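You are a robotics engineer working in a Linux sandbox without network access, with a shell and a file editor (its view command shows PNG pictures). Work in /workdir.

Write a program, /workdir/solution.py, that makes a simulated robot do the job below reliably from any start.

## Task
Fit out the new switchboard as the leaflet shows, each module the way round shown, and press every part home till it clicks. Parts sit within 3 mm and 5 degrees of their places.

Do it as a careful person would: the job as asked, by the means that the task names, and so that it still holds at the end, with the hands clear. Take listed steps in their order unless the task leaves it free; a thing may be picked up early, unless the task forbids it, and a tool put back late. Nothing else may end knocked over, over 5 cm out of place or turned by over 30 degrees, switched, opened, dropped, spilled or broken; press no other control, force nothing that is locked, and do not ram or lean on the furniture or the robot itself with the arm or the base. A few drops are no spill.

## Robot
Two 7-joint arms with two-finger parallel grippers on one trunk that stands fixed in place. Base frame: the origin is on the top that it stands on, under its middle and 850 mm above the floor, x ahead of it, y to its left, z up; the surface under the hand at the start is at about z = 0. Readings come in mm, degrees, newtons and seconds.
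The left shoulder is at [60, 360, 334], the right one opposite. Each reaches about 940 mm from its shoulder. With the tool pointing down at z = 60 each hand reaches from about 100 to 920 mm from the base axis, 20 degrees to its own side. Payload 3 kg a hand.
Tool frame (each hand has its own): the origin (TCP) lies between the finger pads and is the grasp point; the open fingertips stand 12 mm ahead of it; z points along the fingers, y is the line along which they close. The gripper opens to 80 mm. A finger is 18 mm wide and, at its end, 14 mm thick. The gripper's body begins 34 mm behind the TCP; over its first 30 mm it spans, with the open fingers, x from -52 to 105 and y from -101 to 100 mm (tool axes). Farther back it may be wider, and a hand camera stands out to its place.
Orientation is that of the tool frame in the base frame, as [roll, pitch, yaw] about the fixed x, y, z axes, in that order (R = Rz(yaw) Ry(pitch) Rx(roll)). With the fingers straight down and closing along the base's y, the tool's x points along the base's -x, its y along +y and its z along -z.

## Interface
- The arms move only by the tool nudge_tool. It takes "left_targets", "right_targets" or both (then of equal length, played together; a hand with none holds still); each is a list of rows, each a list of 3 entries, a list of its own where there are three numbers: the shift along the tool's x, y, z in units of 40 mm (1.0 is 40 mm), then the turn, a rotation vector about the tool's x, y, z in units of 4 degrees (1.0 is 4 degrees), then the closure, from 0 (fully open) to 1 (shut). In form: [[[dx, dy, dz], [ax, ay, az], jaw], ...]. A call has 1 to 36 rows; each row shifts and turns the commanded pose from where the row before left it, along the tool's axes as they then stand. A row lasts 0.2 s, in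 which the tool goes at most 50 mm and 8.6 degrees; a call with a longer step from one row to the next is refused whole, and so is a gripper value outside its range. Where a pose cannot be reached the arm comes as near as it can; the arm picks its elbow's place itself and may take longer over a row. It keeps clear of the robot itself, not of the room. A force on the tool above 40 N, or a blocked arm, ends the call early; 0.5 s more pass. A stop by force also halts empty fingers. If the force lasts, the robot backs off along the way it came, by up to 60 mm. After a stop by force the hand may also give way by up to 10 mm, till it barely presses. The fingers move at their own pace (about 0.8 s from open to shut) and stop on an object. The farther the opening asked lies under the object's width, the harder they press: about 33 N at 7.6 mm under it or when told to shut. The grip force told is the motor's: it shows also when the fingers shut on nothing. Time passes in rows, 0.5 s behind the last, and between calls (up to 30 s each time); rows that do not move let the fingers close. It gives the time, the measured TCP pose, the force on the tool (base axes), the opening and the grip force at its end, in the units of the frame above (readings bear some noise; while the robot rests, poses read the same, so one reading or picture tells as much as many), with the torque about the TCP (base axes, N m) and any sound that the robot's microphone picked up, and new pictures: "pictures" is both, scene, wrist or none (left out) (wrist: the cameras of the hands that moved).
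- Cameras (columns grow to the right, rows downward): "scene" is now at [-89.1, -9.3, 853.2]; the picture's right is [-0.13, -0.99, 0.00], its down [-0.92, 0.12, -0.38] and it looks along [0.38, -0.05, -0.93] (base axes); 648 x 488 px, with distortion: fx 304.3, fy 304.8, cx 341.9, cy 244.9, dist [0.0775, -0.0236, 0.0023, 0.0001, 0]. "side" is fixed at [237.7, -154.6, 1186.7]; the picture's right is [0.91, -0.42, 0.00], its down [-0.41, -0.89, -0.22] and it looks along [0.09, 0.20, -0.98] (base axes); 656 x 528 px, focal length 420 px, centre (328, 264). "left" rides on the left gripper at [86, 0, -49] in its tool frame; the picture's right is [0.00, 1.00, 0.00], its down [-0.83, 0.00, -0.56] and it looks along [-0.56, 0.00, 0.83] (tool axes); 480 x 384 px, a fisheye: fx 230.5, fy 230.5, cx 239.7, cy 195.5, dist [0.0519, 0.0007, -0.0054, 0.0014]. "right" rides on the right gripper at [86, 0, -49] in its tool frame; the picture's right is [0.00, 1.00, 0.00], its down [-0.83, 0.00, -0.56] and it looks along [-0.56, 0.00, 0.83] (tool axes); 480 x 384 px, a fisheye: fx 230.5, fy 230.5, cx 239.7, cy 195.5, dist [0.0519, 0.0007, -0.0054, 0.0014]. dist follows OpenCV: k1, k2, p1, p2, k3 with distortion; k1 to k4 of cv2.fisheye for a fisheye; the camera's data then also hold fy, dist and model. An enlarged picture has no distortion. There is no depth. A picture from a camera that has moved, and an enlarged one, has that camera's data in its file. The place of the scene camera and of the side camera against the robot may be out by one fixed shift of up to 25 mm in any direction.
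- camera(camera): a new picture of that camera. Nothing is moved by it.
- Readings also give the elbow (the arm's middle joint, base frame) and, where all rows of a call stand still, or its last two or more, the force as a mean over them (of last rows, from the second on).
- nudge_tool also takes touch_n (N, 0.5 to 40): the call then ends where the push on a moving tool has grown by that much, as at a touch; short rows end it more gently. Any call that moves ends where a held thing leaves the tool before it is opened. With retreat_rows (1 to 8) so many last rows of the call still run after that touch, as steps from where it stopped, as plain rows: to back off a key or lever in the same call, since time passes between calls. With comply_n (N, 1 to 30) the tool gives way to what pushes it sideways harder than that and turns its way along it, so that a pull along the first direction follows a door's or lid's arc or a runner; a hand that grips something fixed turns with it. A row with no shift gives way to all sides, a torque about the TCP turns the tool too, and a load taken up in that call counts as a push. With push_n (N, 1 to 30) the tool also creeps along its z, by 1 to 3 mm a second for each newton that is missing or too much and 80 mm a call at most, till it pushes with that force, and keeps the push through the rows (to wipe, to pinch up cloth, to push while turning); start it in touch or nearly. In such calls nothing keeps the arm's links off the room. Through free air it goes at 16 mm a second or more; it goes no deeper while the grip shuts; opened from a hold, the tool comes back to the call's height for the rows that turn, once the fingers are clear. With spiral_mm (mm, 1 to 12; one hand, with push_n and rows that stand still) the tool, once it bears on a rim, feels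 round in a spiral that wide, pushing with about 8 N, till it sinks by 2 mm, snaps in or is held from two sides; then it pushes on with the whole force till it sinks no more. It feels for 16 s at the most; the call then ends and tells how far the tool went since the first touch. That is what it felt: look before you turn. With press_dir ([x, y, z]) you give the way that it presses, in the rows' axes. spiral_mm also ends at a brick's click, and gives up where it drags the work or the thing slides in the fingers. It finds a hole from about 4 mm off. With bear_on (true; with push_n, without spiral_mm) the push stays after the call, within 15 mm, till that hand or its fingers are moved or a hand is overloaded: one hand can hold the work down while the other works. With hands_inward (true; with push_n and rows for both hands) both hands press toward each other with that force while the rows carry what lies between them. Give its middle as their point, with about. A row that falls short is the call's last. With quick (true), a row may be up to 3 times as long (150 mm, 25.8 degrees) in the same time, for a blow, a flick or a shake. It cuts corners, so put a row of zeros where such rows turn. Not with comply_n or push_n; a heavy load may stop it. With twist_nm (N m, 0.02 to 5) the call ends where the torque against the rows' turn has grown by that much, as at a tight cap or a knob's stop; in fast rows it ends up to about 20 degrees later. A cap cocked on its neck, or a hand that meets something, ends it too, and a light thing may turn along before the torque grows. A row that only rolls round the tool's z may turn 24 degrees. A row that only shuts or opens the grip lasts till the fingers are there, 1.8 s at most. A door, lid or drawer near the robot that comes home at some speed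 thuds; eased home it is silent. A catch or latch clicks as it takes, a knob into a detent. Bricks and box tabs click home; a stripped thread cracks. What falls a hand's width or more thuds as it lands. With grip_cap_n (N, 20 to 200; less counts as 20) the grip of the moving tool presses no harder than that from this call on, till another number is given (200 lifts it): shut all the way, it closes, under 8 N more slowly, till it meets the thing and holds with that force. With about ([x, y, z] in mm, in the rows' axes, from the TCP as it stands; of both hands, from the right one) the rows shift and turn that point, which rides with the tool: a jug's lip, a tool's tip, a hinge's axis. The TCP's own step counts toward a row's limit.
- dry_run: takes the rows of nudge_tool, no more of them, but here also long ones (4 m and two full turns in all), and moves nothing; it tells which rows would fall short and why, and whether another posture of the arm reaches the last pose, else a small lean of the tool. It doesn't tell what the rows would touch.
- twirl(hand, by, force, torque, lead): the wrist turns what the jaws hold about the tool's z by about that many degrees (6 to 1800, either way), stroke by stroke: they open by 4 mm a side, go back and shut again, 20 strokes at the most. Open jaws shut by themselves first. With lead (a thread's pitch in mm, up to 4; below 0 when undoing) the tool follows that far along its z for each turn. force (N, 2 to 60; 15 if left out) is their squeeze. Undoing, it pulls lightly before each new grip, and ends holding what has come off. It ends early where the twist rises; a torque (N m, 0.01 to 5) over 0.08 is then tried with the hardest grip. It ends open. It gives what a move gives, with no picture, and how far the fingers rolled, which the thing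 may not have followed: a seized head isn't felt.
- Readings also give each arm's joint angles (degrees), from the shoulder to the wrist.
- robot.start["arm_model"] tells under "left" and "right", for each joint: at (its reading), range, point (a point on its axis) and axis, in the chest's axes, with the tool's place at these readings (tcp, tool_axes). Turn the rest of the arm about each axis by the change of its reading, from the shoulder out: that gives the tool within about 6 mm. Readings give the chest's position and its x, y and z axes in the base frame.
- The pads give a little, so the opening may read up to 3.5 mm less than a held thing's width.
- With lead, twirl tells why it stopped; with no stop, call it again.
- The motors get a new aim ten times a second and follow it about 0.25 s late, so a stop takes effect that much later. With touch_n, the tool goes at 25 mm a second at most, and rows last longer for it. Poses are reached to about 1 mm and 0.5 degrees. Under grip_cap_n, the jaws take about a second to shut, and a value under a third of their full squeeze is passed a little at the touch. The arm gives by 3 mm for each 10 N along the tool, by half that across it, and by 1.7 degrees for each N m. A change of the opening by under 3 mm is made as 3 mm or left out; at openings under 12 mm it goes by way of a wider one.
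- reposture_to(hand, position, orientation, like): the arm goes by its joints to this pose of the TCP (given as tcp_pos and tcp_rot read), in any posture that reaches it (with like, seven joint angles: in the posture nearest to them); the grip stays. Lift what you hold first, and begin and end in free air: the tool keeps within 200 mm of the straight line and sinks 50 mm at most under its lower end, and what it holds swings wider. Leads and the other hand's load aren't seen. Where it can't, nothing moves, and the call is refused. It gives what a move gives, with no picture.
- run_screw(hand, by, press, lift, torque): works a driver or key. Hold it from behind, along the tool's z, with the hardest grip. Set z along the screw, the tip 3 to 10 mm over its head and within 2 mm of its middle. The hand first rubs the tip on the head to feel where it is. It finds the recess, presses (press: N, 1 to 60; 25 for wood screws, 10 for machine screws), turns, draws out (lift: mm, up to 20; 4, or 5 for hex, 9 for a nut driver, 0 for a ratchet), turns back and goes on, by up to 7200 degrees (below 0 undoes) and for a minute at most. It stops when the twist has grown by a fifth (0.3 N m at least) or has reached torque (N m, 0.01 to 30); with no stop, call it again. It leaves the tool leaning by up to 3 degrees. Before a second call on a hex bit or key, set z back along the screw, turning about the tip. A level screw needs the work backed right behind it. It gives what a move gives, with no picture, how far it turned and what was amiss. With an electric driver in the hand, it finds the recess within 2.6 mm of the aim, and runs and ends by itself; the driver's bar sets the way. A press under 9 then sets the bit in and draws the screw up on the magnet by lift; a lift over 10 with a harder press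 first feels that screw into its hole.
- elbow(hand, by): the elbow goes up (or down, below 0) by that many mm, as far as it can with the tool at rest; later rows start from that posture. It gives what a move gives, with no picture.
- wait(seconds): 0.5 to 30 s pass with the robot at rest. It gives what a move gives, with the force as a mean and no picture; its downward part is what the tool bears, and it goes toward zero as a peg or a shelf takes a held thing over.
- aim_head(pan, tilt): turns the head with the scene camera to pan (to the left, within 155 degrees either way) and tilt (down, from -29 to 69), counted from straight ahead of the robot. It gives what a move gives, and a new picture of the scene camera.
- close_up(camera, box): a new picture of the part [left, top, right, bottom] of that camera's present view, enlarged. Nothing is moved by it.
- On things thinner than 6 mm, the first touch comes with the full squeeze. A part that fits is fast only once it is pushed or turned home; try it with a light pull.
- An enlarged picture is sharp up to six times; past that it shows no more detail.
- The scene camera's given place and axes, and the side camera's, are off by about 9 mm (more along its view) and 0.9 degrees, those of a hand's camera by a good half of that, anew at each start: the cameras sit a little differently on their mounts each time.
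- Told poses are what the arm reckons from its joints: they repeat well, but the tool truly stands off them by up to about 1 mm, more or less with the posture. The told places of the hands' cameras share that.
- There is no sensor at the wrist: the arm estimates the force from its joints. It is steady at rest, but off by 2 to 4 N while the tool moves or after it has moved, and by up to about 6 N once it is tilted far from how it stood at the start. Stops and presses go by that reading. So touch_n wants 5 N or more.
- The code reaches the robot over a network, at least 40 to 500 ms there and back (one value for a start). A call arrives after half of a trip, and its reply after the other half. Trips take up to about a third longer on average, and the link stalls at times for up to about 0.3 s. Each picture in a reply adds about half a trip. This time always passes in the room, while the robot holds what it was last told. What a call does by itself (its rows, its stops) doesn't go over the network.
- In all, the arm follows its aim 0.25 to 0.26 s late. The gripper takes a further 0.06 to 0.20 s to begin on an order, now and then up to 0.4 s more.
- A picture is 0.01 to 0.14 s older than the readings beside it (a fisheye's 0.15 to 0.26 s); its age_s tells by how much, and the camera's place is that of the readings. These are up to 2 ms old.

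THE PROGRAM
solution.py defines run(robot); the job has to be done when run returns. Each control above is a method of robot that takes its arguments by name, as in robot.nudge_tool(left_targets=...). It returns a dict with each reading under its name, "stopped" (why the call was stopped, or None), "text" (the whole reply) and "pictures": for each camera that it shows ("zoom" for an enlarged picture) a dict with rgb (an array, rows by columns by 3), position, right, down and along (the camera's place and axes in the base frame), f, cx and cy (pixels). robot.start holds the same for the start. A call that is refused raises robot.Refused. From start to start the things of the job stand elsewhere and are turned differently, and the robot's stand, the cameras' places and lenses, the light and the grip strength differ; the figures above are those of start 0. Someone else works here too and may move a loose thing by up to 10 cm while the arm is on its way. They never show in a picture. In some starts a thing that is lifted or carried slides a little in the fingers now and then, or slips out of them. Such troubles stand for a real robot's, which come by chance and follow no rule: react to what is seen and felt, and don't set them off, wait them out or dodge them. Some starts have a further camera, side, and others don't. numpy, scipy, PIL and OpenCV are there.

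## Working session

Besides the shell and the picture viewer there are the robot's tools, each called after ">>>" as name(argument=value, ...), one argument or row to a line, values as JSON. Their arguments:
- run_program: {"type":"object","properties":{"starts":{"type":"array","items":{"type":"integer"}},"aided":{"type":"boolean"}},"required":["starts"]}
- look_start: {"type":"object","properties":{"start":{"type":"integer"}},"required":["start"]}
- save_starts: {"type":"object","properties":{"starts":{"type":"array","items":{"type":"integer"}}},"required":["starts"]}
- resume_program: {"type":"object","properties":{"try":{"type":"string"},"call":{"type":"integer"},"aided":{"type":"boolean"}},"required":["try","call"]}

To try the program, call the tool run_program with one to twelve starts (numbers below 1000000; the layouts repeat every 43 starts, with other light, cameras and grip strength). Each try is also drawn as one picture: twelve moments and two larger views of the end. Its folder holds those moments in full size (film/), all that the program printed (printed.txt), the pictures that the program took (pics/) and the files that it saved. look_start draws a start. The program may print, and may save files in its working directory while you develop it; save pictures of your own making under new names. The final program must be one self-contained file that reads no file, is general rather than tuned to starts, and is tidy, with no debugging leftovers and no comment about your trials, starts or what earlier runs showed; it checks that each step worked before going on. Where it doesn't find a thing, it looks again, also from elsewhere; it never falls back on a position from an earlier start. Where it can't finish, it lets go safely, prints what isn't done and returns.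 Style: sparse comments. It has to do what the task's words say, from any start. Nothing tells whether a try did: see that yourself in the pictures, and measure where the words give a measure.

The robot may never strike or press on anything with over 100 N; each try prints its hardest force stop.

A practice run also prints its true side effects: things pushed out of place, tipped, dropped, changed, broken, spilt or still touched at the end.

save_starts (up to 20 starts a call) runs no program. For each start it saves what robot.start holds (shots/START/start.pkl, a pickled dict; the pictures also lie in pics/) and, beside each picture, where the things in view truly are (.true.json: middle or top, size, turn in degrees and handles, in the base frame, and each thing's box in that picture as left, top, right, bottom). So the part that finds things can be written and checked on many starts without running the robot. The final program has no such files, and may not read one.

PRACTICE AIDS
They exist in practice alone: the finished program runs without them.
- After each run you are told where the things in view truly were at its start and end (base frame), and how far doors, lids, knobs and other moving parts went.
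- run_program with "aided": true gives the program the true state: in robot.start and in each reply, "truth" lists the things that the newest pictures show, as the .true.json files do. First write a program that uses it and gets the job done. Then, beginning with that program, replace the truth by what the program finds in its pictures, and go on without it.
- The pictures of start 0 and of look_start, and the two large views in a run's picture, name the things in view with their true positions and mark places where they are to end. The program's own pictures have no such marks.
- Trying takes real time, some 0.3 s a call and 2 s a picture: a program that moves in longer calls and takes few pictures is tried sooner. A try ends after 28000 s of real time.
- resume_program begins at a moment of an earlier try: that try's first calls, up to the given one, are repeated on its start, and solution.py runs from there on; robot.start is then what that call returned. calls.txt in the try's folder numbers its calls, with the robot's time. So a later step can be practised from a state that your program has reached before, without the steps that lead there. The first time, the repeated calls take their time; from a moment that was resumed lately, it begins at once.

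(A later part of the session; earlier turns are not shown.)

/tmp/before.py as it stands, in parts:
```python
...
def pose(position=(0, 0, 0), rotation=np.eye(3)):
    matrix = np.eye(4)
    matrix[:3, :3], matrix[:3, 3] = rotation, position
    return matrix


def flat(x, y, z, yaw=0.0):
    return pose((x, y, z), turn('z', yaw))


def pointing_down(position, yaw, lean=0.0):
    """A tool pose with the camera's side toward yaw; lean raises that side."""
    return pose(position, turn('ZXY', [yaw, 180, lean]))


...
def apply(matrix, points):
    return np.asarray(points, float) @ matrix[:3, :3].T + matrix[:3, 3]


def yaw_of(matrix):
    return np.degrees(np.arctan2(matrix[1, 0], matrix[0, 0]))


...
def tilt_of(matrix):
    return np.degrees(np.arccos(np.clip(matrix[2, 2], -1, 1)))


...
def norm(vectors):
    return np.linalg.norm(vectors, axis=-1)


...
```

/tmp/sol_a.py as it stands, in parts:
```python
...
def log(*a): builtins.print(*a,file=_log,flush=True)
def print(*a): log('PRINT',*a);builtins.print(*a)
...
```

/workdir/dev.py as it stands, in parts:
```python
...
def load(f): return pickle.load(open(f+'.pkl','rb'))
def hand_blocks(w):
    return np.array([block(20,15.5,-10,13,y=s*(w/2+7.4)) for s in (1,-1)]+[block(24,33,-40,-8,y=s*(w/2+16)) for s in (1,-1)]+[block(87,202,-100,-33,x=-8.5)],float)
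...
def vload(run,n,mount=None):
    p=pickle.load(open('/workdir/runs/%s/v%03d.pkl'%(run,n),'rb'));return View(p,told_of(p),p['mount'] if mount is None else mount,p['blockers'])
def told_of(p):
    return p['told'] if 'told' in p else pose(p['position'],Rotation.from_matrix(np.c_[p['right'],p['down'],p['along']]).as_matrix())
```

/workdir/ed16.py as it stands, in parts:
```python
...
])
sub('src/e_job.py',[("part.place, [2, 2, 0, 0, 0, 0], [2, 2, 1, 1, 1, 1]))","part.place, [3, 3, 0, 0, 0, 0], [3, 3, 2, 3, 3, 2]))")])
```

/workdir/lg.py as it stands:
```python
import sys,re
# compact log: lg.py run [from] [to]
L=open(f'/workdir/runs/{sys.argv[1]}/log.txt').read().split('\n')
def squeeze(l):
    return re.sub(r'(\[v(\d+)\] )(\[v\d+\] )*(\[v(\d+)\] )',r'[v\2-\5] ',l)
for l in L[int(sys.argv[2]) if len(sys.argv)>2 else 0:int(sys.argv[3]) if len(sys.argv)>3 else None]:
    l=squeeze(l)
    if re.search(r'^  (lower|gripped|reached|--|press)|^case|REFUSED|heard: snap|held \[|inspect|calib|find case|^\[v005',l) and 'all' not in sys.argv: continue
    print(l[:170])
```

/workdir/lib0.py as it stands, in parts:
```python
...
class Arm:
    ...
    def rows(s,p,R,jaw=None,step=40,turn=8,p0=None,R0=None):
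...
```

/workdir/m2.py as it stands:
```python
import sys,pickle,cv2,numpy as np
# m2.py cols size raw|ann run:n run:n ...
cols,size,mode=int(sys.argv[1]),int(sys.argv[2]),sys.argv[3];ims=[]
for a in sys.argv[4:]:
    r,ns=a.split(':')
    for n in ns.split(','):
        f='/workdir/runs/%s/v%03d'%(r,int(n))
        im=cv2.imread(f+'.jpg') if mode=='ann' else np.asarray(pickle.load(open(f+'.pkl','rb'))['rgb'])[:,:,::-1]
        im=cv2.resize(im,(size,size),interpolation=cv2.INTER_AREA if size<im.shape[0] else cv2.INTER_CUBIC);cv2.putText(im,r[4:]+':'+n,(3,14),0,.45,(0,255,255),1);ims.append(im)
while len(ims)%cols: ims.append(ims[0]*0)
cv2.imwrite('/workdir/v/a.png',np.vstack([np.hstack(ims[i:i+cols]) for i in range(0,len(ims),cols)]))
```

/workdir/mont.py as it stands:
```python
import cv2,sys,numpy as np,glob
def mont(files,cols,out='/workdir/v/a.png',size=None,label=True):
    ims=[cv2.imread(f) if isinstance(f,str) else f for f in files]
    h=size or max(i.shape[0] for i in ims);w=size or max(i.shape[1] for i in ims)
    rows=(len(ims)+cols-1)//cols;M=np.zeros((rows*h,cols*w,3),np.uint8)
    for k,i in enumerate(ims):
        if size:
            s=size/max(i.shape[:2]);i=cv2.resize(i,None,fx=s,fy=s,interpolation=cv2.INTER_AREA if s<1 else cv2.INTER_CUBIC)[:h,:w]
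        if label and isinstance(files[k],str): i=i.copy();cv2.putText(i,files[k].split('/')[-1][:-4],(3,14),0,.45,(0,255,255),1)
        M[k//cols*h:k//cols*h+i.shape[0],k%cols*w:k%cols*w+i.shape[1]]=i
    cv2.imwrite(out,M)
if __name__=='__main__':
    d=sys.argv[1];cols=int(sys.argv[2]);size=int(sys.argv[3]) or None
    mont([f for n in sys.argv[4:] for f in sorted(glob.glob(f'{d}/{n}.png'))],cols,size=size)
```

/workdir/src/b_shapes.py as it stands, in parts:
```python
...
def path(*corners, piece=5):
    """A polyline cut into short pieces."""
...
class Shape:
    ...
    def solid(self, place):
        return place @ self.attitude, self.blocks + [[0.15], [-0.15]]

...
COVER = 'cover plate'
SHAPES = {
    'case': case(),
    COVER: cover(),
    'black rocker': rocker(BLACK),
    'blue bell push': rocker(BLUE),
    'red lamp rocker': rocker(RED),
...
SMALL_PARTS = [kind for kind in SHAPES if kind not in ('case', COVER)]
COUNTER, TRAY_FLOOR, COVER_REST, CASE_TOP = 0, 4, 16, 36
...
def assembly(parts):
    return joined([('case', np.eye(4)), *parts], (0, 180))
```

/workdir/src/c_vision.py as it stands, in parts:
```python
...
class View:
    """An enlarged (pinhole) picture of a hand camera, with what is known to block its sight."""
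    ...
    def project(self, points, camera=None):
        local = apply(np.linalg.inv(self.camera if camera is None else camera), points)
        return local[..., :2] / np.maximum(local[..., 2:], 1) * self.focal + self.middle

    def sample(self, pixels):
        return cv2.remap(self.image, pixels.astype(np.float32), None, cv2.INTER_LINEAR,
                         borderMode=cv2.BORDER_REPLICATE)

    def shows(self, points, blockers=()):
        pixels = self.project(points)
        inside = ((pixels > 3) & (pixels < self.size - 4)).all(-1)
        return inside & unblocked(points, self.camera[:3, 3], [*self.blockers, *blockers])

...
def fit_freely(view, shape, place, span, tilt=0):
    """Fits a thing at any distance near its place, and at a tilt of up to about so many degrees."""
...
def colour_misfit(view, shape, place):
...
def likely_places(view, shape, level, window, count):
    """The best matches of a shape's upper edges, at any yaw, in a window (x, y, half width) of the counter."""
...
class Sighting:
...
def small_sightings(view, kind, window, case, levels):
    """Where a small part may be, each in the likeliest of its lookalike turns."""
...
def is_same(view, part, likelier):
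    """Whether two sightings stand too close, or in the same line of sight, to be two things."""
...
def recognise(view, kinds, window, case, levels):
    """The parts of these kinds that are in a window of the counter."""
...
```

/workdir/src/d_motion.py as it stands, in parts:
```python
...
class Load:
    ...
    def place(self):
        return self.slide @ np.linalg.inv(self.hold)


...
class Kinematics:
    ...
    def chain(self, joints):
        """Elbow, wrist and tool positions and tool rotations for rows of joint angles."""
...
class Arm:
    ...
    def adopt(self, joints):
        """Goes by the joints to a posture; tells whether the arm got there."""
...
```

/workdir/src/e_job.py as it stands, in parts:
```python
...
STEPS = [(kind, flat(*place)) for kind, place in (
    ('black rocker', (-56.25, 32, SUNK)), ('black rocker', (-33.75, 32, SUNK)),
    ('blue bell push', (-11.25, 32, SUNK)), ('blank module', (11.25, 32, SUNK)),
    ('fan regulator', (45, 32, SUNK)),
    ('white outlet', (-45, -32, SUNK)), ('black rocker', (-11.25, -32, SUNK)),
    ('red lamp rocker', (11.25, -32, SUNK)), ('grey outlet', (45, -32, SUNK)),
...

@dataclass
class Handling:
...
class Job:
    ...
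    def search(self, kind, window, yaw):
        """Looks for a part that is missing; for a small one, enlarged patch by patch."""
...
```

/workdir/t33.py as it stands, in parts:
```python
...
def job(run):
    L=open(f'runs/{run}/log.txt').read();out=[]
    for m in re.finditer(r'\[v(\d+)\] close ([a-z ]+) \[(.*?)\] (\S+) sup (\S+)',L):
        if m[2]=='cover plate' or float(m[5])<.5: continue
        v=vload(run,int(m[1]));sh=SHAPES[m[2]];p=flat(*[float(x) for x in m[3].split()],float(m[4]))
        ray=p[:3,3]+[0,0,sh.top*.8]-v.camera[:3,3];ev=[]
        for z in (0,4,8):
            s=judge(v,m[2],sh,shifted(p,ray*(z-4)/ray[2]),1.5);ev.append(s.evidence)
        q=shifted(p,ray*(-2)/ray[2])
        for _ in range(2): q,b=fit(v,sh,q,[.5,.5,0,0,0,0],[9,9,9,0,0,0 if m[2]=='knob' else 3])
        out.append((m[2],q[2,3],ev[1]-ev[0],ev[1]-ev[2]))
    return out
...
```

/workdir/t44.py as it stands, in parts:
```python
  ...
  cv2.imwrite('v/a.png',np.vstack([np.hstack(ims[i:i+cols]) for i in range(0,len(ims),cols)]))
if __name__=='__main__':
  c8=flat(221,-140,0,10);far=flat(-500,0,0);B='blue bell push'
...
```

```bash
cd /workdir && cat t51.py | head -40; cat dev.py | head -40; cat runs/045_start30/pics/791_zoom.json
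```

```text
from t44 import *
far=flat(-500,0,0);K='red lamp rocker'
test([('041_start50',n,(*xy,42),K,far,0) for n,xy in [(63,(380,288)),(69,(378,562)),(74,(374,641)),(84,(344,561)),(97,(365,565)),(134,(375,640)),(135,(375,643)),(13,(380,289))]],least=.33)
def second(run,a,b,xy,kind):
    v=vload(run,a);r=[s for s in recognise(v,[f for f in FALLEN if FALLEN[f][0]==kind],(*xy,30),far,[4,0])]
    if not r: return print(run,a,'none')
    s=r[0];out=[]
    for n in b:
        u=vload(run,n);sh=SHAPES[s.kind]
        if not u.shows(apply(s.place,sh.edges.mean(1))).mean()>.9: continue
        o=[weigh(u,s.kind,*fit(u,sh,s.place,sp,sl)).support for sp,sl in [([2,2,0,0,0,0],[2,2,1,1,1,1]),([3,3,0,0,0,0],[3,3,2,3,3,2]),([3,3,0,4,4,0],[3,3,2,3,3,2])]]
        out.append((n,round(norm(u.camera[:3,3]-v.camera[:3,3])),np.round(o,2).tolist()))
    print(run,a,s.kind[-12:],'%.2f %.0f'%(s.support,s.evidence),out)
for a,xy in [(10,(381,289)),(13,(380,289)),(63,(380,288)),(69,(378,562)),(135,(375,643))]: second('041_start50',a,[a+1],xy,K)
B='blue bell push'
second('040_start45',37,range(16,36),(471,117),B);second('040_start45',36,range(16,36),(445,141),B)
second('040_start59',39,range(16,38),(462,91),B);second('040_start59',128,range(118,127),(464,201),B)
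second('040_start54',83,range(74,83),(439,75),'knob');second('040_start54',104,range(84,104),(305,453),'knob')
import pickle,glob,sys,time
for f in ('a_head','b_shapes','c_vision'): exec(open(f'/workdir/src/{f}.py').read())
from mont import mont
np.set_printoptions(precision=2,suppress=True,linewidth=200)
def load(f): return pickle.load(open(f+'.pkl','rb'))
def hand_blocks(w):
    return np.array([block(20,15.5,-10,13,y=s*(w/2+7.4)) for s in (1,-1)]+[block(24,33,-40,-8,y=s*(w/2+16)) for s in (1,-1)]+[block(87,202,-100,-33,x=-8.5)],float)
def view_of(p,k):
    return View(p,told_of(p),np.array(k,float),[(pose(p['tcp'],p['R']),hand_blocks(p.get('width',80)))])
def draw(v,items,scale=1,rgb=None,thin=1):
    im=np.clip(v.image,0,255).astype(np.uint8)[:,:,::-1].copy() if rgb is None else rgb[:,:,::-1].copy()
    im=cv2.resize(im,None,fx=scale,fy=scale,interpolation=cv2.INTER_CUBIC)
    for shape,T in items:
        c=Contour(v,shape,T,1)
        if not c.count: continue
        w=c.nearest(c.moves(T),.35)[1]
        for e,wi in zip(v.project(apply(T,shape.edges[c.shown])),w):
            m=e.mean(0);e=(m+(e-m)*.6+.5)*scale-.5
            cv2.line(im,tuple((e[0]*16).astype(int)),tuple((e[1]*16).astype(int)),(0,255,0) if wi>.4 else (255,0,255),1,cv2.LINE_AA,4)
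    return im

NAME={'switchboard case':'case','white outlet module':'white outlet','grey outlet module':'grey outlet','black fan knob':'knob','green safety cap':'green cap','orange safety cap':'orange cap'}
def things(dd): return [(NAME.get(t['name'],t['name']),flat(*t['centre'][:2],t['foot_top_z'][0],t['yaw'])) for t in pickle.load(open(dd+'/truth.pk','rb')) if NAME.get(t['name'],t['name']) in SHAPES]
def vload(run,n,mount=None):
    p=pickle.load(open('/workdir/runs/%s/v%03d.pkl'%(run,n),'rb'));return View(p,told_of(p),p['mount'] if mount is None else mount,p['blockers'])
def told_of(p):
    return p['told'] if 'told' in p else pose(p['position'],Rotation.from_matrix(np.c_[p['right'],p['down'],p['along']]).as_matrix())
{"position": [431.7, -51.3, 269.2], "right": [-0.001, -1.0, 0.001], "down": [-0.8267, 0.0013, 0.5626], "along": [-0.5626, -0.0002, -0.8267], "f": 227.6, "cx": 233.8, "cy": 246.2, "age_s": 0.189}
```

```bash
cd /workdir && cat > t60.py <<'EOF'
from dev import *
import json,re
src=open('src/e_job.py').read();exec(src[src.index('SUNK ='):src.index('@dataclass')])
def jload(run,n,mount):
    p=json.load(open(f'runs/{run}/pics/{n:03d}_zoom.json'));p['rgb']=cv2.imread(f'runs/{run}/pics/{n:03d}_zoom.png')[:,:,::-1]
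    told=told_of(p);lens=pose((86,0,-49),Rotation.from_matrix(np.c_[[0,1,0],[-.8267,0,-.5626],[-.5626,0,.8267]]).as_matrix())
    return View(p,told,mount,[(told@np.linalg.inv(lens),hand_blocks(80))])
def mount_of(run,i=0):
    return np.array(re.findall(r'calib \[(.*?)\]',open(f'runs/{run}/log.txt').read())[i].split(),float)[:6]
def percolour(view,shape,place):
    spots = apply(place, shape.spots)
    shown = view.shows(spots, [shape.solid(place)])
    if shown.sum()<2: return {}
    seen, wanted = np.log(view.sample(view.project(spots[shown])[None])[0] + 15), np.log(shape.colours[shown] + 15)
    lighter = (seen - wanted).mean(1)
    tint = norm(seen - wanted - lighter[:, None]) / (0.15 + 0.35 * norm(wanted - wanted.mean(1, keepdims=True)))
    shade = (lighter - np.clip(np.median(lighter), -0.35, 0.25)) / 0.45
    misfit = np.minimum(tint ** 2 + np.minimum(shade ** 2, 4), 9)
    names={v:k for k,v in globals().items() if k.isupper() and isinstance(v,tuple) and len(v)==3 and all(isinstance(x,int) for x in v)}
    C=shape.colours[shown]
    return {names[tuple(int(x) for x in c)]:round(misfit[(C==c).all(1)].mean(),1) for c in np.unique(C,axis=0)}
def trycase(view,n,window,tag):
    board=assembly(STEPS[:n])
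    fits=[fit_freely(view,board,place@flat(0,0,0,a),6) for place in likely_places(view,board,COUNTER,window,2) for a in (0,180)]
    for p,b in fits[:3]: print(tag,p[:3,3].round(),round(yaw_of(p)),'borne %.2f n %d'%(b.mean(),len(b)),{k:float(v) for k,v in percolour(view,board,p).items()})
if __name__=='__main__':
    m=mount_of('046_start30')
    for n,w in [(791,(221,-52,130)),(793,(265,-50,130)),(804,(221,-52,130)),(806,(265,-50,130))]:
        trycase(jload('045_start30',n,m),13,w,n)
    trycase(vload('046_start36',41),3,(249,-124,130),'36')
    trycase(vload('046_start39',45),11,(240,-80,130),'39')
EOF
python3 t60.py
```

```text
791 [228. -53.   4.] -131 borne 0.47 n 965 {'HOLE': 2.5, 'BLACK': 0.6, 'GREEN': 0.6, 'BLUE': 0.2, 'GREY': 0.4, 'CREAM': 0.2, 'RED': 0.1, 'WHITE': 0.3, 'ORANGE': 0.2}
791 [229. -52.   5.] 50 borne 0.38 n 973 {'HOLE': 4.4, 'BLACK': 6.9, 'GREEN': 2.6, 'BLUE': 6.7, 'GREY': 0.5, 'CREAM': 0.4, 'RED': 8.0, 'WHITE': 2.2, 'ORANGE': 3.4}
791 [260. -18.   6.] 49 borne 0.32 n 960 {'HOLE': 4.3, 'BLACK': 4.0, 'GREEN': 4.0, 'BLUE': 4.6, 'GREY': 0.9, 'CREAM': 0.7, 'RED': 5.7, 'WHITE': 1.6, 'ORANGE': 4.9}
793 [228. -53.   4.] -131 borne 0.46 n 938 {'HOLE': 2.9, 'BLACK': 0.6, 'GREEN': 0.6, 'BLUE': 0.2, 'GREY': 0.5, 'CREAM': 0.2, 'RED': 0.1, 'WHITE': 0.3, 'ORANGE': 0.3}
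793 [230. -53.   6.] 50 borne 0.38 n 950 {'HOLE': 4.2, 'BLACK': 6.8, 'GREEN': 2.8, 'BLUE': 6.7, 'GREY': 0.5, 'CREAM': 0.4, 'RED': 7.9, 'WHITE': 2.2, 'ORANGE': 3.5}
793 [259. -18.   6.] 49 borne 0.32 n 971 {'HOLE': 4.3, 'BLACK': 4.1, 'GREEN': 4.2, 'BLUE': 4.3, 'GREY': 1.1, 'CREAM': 0.7, 'RED': 5.8, 'WHITE': 1.4, 'ORANGE': 4.9}
804 [227. -51.   4.] -131 borne 0.45 n 882 {'HOLE': 4.1, 'BLACK': 1.1, 'GREEN': 0.9, 'BLUE': 0.5, 'GREY': 0.5, 'CREAM': 0.3, 'RED': 0.4, 'WHITE': 0.3, 'ORANGE': 0.4}
804 [226. -50.   4.] 50 borne 0.40 n 893 {'HOLE': 4.2, 'BLACK': 6.7, 'GREEN': 2.6, 'BLUE': 6.7, 'GREY': 0.6, 'CREAM': 0.4, 'RED': 7.6, 'WHITE': 2.3, 'ORANGE': 3.9}
804 [245. -19.  -6.] 50 borne 0.32 n 979 {'HOLE': 4.1, 'BLACK': 3.9, 'GREEN': 3.7, 'BLUE': 3.4, 'GREY': 0.7, 'CREAM': 0.8, 'RED': 5.9, 'WHITE': 1.3, 'ORANGE': 4.3}
806 [228. -51.   5.] -131 borne 0.47 n 943 {'HOLE': 3.8, 'BLACK': 1.0, 'GREEN': 0.9, 'BLUE': 0.4, 'GREY': 0.4, 'CREAM': 0.2, 'RED': 0.3, 'WHITE': 0.4, 'ORANGE': 0.3}
806 [225. -51.   3.] 50 borne 0.37 n 981 {'HOLE': 4.5, 'BLACK': 6.9, 'GREEN': 2.7, 'BLUE': 6.9, 'GREY': 0.6, 'CREAM': 0.5, 'RED': 7.9, 'WHITE': 2.5, 'ORANGE': 3.9}
806 [244. -20.  -6.] 50 borne 0.31 n 1063 {'HOLE': 4.1, 'BLACK': 3.9, 'GREEN': 3.7, 'BLUE': 3.5, 'GREY': 0.7, 'CREAM': 0.8, 'RED': 5.9, 'WHITE': 1.3, 'ORANGE': 4.2}
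36 [ 249. -124.   -1.] -173 borne 0.46 n 438 {'BLACK': 2.0, 'SLATE': 1.1, 'BLUE': 0.8, 'YELLOW': 0.1, 'WHITE': 1.0}
36 [ 249. -124.   -1.] 7 borne 0.24 n 451 {'BLACK': 0.9, 'SLATE': 3.5, 'BLUE': 3.7, 'YELLOW': 3.8, 'WHITE': 1.1}
36 [ 273. -121.   -1.] -173 borne 0.37 n 442 {'BLACK': 1.1, 'SLATE': 2.3, 'BLUE': 2.1, 'YELLOW': 4.5, 'WHITE': 1.2}
39 [245. -81.   6.] -148 borne 0.48 n 793 {'HOLE': 1.9, 'BLACK': 0.4, 'BLUE': 0.1, 'GREY': 0.0, 'CREAM': 0.3, 'RED': 0.2, 'WHITE': 0.2}
39 [233. -79.  -6.] 32 borne 0.39 n 846 {'HOLE': 2.7, 'BLACK': 3.8, 'BLUE': 6.5, 'GREY': 0.3, 'CREAM': 0.4, 'RED': 8.3, 'WHITE': 1.2}
39 [281. -60.   7.] 32 borne 0.35 n 803 {'HOLE': 4.9, 'BLACK': 3.3, 'BLUE': 2.7, 'GREY': 0.6, 'CREAM': 1.3, 'RED': 5.5, 'WHITE': 1.0}
```

```bash
cd /workdir && grep -E "^\[v00[5-7]" runs/046_start33/log.txt | cut -c1-900; python3 lg.py 046_start33 0 999 | grep -E "close|=====|PRINT" | cut -c1-130; for s in 33 39; do ls runs/045_start$s/pics/*zoom.png | sed 's/.*\///;s/_zoom.png//' | sort -n | awk '{printf "%d:%s ",NR-1,$0}' | cut -c1-900; echo; done; grep -c . /dev/null; for f in runs/04[36]*/log.txt; do echo -n "$(basename $(dirname $f)):$(ls $(dirname $f)/v*.pkl | wc -l) "; done
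```

```text
[v005] [v006] [v007] [('red lamp rocker', [243.0, 377.0], -93, 0.49), ('green cap', [383.0, 390.0], -91, 0.48), ('black rocker', [245.0, 417.0], -93, 0.47), ('black rocker', [241.0, 337.0], -93, 0.65), ('blank module', [239.0, 297.0], 87, 0.72), ('orange cap', [376.0, 230.0], -91, 0.53), ('black rocker', [237.0, 257.0], -92, 0.53), ('fan regulator', [314.0, 313.0], -93, 0.53), ('blue bell push', [236.0, 217.0], -92, 0.48)]
===== black rocker t 0.0 call 0
[v008] close black rocker [237.   256.66   4.  ] -92.7 sup 0.87 ev 46 cost 129 hold 90
===== black rocker t 123.0 call 76
[v011] close black rocker [244.82 416.36   4.  ] -92.7 sup 0.80 ev 39 cost 161 hold 90
===== blue bell push t 195.8 call 131
[v014] close blue bell push [235.45 216.76   4.  ] -92.8 sup 0.74 ev 33 cost 95 hold -90
===== blank module t 259.4 call 176
[v017] close blank module [239.1  296.67   4.  ] 87.3 sup 0.86 ev 22 cost 207 hold 90
===== fan regulator t 328.5 call 224
[v020] close fan regulator [314.36 313.17   4.  ] -92.7 sup 0.81 ev 44 cost 103 hold -90
===== white outlet t 387.6 call 262
[v023-032] close white outlet [316.32 219.69   4.  ] 73.5 sup 0.75 ev 38 cost 120 hold -90
===== black rocker t 539.8 call 317
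[v035] close black rocker [241.02 336.52   4.  ] -92.7 sup 0.82 ev 40 cost 185 hold 90
===== red lamp rocker t 611.5 call 366
[v038] close red lamp rocker [242.75 376.63   4.  ] -92.7 sup 0.76 ev 37 cost 172 hold 90
===== grey outlet t 681.0 call 415
[v041] close grey outlet [317.64 393.02   4.  ] -92.7 sup 0.76 ev 32 cost 96 hold -90
===== cover plate t 742.6 call 456
[v047-048] close cover plate [ 315.43 -380.3    16.56] 87.4 sup 0.97 ev 112 cost 78 hold 180
===== knob t 875.9 call 536
[v051-151] close knob [379.77 310.05   4.  ] 97.5 sup 0.62 ev 6 cost 114 hold -90
===== green cap t 1257.1 call 726
[v154] close green cap [383.18 389.76   4.  ] -92.6 sup 0.64 ev 24 cost 128 hold -90
===== orange cap t 1306.9 call 763
[v157] close orange cap [375.79 230.17   4.  ] 86.9 sup 0.62 ev 23 cost 98 hold -90
PRINT Every part has clicked home.
0:010 1:017 2:020 3:024 4:028 5:032 6:036 7:052 8:073 9:081 10:110 11:128 12:135 13:163 14:179 15:185 16:214 17:232 18:239 19:263 20:278 21:280 22:286 23:303 24:304 25:305 26:307 27:308 28:309 29:311 30:312 31:314 32:325 33:333 34:334 35:335 36:337 37:338 38:339 39:340 40:341 41:343 42:346 43:348 44:350 45:355 46:356 47:357 48:358 49:359 50:361 51:362 52:363 53:364 54:371 55:372 56:373 57:374 58:375 59:376 60:377 61:378 62:379 63:388 64:389 65:390 66:391 67:392 68:394 69:395 70:396 71:397 72:403 73:404 74:405 75:406 76:407 77:408 78:409 79:411 80:412 81:415 82:416 83:417 84:418 85:419 86:420 87:422 88:423 89:424 90:426 91:429 92:431 93:435 94:436 95:437 96:438 97:440 98:441 99:442 100:443 101:444 102:450 103:451 104:452 105:454 106:455 107:456 108:457 109:458 110:459 111:461 112:469 113:470 114:471 115:472 116:473 117:474 118:475 119:476 120:477 121:482 122:483 123:484 124:485 125:486 12

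0:010 1:013 2:021 3:025 4:030 5:034 6:038 7:052 8:075 9:082 10:120 11:141 12:148 13:182 14:203 15:206 16:212 17:260 18:278 19:284 20:316 21:335 22:336 23:337 24:338 25:340 26:341 27:342 28:344 29:345 30:356 31:376 32:383 33:403 34:423 35:429 36:454 37:472 38:478 39:509 40:527 41:529 42:535 43:569 44:581 45:582 46:583 47:584 48:585 49:587 50:588 51:589 52:590 53:594 54:595 55:596 56:597 57:598 58:599 59:600 60:601 61:603 62:607 63:608 64:609 65:610 66:612 67:613 68:614 69:615 70:616 71:623 72:624 73:625 74:626 75:627 76:628 77:629 78:630 79:632 80:635 81:638 82:647 83:648 84:649 85:650 86:651 87:652 88:653 89:654 90:655 91:661 92:662 93:663 94:664 95:665 96:666 97:667 98:668 99:669 100:673 101:674 102:675 103:676 104:677 105:678 106:679 107:680 108:681 109:684 110:686 111:688 112:692 113:693 114:694 115:695 116:696 117:697 118:699 119:700 120:701 121:707 122:708 123:709 124:710 125:711 12

0
043_start101:50 043_start104:51 043_start86:70 043_start87:59 043_start88:50 043_start90:61 043_start91:79 043_start93:165 043_start96:52 043_start99:53 046_start30:51 046_start33:159 046_start35:56 046_start36:84 046_start39:52 
```

```bash
cd /workdir && python3 m2.py 4 320 raw 046_start33:5,6,7,23,56,57,58,59,149,150,151,32; python3 lg.py 043_start93 0 999 | grep -E "close" | cut -c1-130; python3 lg.py 043_start86 0 999 | grep -E "^\[v[0-9]+-[0-9]+\] close" | cut -c1-130;python3 lg.py 046_start36 0 999 | grep -E "^\[v[0-9]+-[0-9]+\] close" | cut -c1-130
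```

```text
[v008] close black rocker [238.32 255.24   4.  ] -90.0 sup 0.83 ev 42 cost 150 hold 90
[v011] close black rocker [238.58 414.82   4.  ] -90.2 sup 0.74 ev 32 cost 281 hold 90
[v014] close blue bell push [239.39 215.1    4.  ] -90.3 sup 0.74 ev 32 cost 95 hold -90
[v022] close blank module [238.18 294.71   4.  ] -90.1 sup 0.78 ev 18 cost 347 hold 90
[v026] close fan regulator [313.73 315.2    4.  ] -90.1 sup 0.80 ev 43 cost 115 hold -90
[v029-038] close white outlet [313.06 235.16   4.  ] -90.2 sup 0.75 ev 37 cost 123 hold 90
[v041] close black rocker [238.32 334.49   4.  ] -90.1 sup 0.75 ev 32 cost 243 hold 90
[v044] close red lamp rocker [238.93 374.7    4.  ] -90.2 sup 0.73 ev 32 cost 235 hold 90
[v047] close grey outlet [313.41 394.89   4.  ] -90.2 sup 0.82 ev 37 cost 132 hold -90
[v053-054] close cover plate [ 282.54 -330.91   16.63] 87.7 sup 0.93 ev 103 cost 81 hold 180
[v057-157] close knob [379.79 314.85   4.  ] 135.0 sup 0.65 ev 7 cost 126 hold -90
[v160] close green cap [378.86 395.84   4.  ] -89.8 sup 0.68 ev 29 cost 133 hold -90
[v163] close orange cap [378.52 235.36   4.  ] 90.0 sup 0.70 ev 30 cost 148 hold -90
[v024-043] close white outlet [312.48 185.35   4.  ] -89.7 sup 0.87 ev 49 cost 144 hold 90
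[v058-059] close cover plate [ 297.8  -448.1    16.34] -95.2 sup 0.93 ev 105 cost 109 hold 180
[v019-038] close blank module [254.96 139.15   4.  ] 91.0 sup 0.78 ev 15 cost 143 hold 90
[v044-053] close fan regulator [313.1  214.63   4.  ] -90.4 sup 0.83 ev 51 cost 136 hold 90
[v071-072] close cover plate [ 299.82 -435.7    16.24] -99.3 sup 0.97 ev 111 cost 109 hold 180
```

View /workdir/v/a.png

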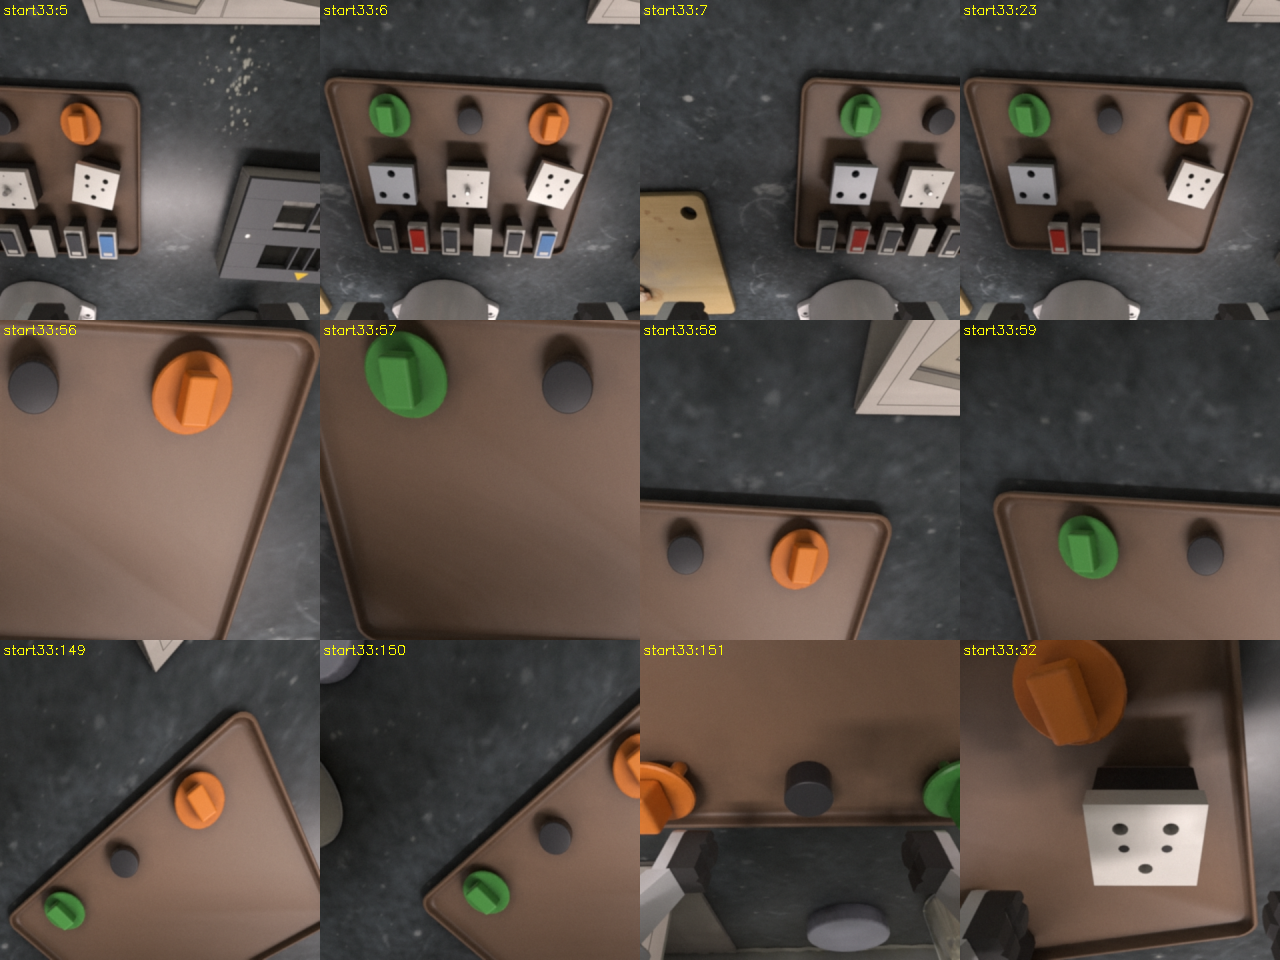

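```bash
cd /workdir && nproc && cat > t61.py <<'EOF'
from dev import *
import re,os
from multiprocessing import Pool
far=flat(-500,0,0)
def one(run):
    L=open(f'runs/{run}/log.txt').read()
    m=re.search(r'\[v(\d+)\] \[v\d+\] \[v\d+\] \[\(',L)
    if not m: return []
    true=[];
    for k,p in re.findall(r'close ([a-z ]+) \[(.*?)\]',L):
        p=np.array(p.split(),float)
        if k in SMALL_PARTS and sum(t[0]==k for t in true)<(3 if k=='black rocker' else 1): true.append((k,p))
    out=[]
    for i,y in enumerate((150,300,450)):
        v=vload(run,int(m.group(1))+i);w=(305,y,100)
        S=[s for k in SMALL_PARTS for s in small_sightings(v,k,w,far,[4,0])]
        kept=[]
        for s in sorted(S,key=lambda s:-s.evidence):
            if s.support>.2 and not any(is_same(v,s,o) for o in kept): kept.append(s)
        for k,p in true:
            if np.abs(p[:2]-w[:2]).max()<92:
                c=[s for s in S if s.kind==k and norm(s.place[:2,3]-p[:2])<5]
                b=max(c,key=lambda s:s.evidence,default=None)
                out.append((run,'T',k,b.support if b else -1,b.evidence if b else -9,b in kept,colour_misfit(v,SHAPES[k],b.place) if b else 9))
        for s in kept:
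            if not any(k==s.kind and norm(s.place[:2,3]-p[:2])<5 for k,p in true) and len(true)==12:
                out.append((run,'F',s.kind,s.support,s.evidence,s.place[:2,3].round().tolist(),0))
    return out
if __name__=='__main__':
    runs=[os.path.basename(os.path.dirname(f)) for f in sorted(glob.glob('runs/0[34]*/log.txt')) if 'Every part' in open(f).read() and not re.search('runs/04[012]',f)]
    print(len(runs))
    R=sum(Pool(os.cpu_count()).map(one,runs),[]);pickle.dump(R,open('t61.pk','wb'))
    for k in SMALL_PARTS:
        T=[r for r in R if r[1]=='T' and r[2]==k];F=[r for r in R if r[1]=='F' and r[2]==k]
        print(k,len(T),'sup',np.percentile([r[3] for r in T],[0,5,25,50]),'misfit',np.percentile([r[6] for r in T],[50,95,100]),'notkept',sum(not r[5] for r in T),'| false',len(F),np.sort([r[3] for r in F])[::-1][:8])
EOF
time OMP_NUM_THREADS=1 python3 t61.py
```

```text
2
30
black rocker 92 sup [0.47 0.56 0.61 0.65] misfit [0.35 0.67 0.83] notkept 0 | false 3 [0.55 0.24 0.21]
blue bell push 44 sup [-1.    0.49  0.54  0.61] misfit [0.26 0.57 9.  ] notkept 1 | false 2 [0.59 0.56]
red lamp rocker 48 sup [-1.    0.5   0.54  0.61] misfit [0.64 1.12 9.  ] notkept 1 | false 1 [0.69]
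blank module 28 sup [-1.    0.43  0.65  0.73] misfit [0.04 0.42 9.  ] notkept 2 | false 23 [0.84 0.73 0.64 0.63 0.61 0.59 0.49 0.41]
fan regulator 31 sup [0.51 0.54 0.59 0.64] misfit [1.2  2.32 2.35] notkept 0 | false 15 [0.43 0.42 0.33 0.32 0.32 0.3  0.29 0.26]
white outlet 40 sup [-1.    0.29  0.46  0.58] misfit [0.69 2.3  9.  ] notkept 2 | false 4 [0.61 0.53 0.52 0.49]
grey outlet 29 sup [-1.    0.34  0.44  0.52] misfit [2.63 5.33 9.  ] notkept 3 | false 2 [0.44 0.22]
knob 31 sup [0.29 0.33 0.43 0.48] misfit [0.06 0.38 0.84] notkept 0 | false 132 [0.4  0.39 0.39 0.38 0.38 0.38 0.38 0.37]
green cap 33 sup [0.47 0.47 0.5  0.52] misfit [0.19 0.24 0.43] notkept 0 | false 0 []
orange cap 41 sup [0.49 0.5  0.52 0.54] misfit [0.16 0.27 0.33] notkept 0 | false 1 [0.22]
real	2m32.224s
user	4m58.950s
sys	0m1.116s
```

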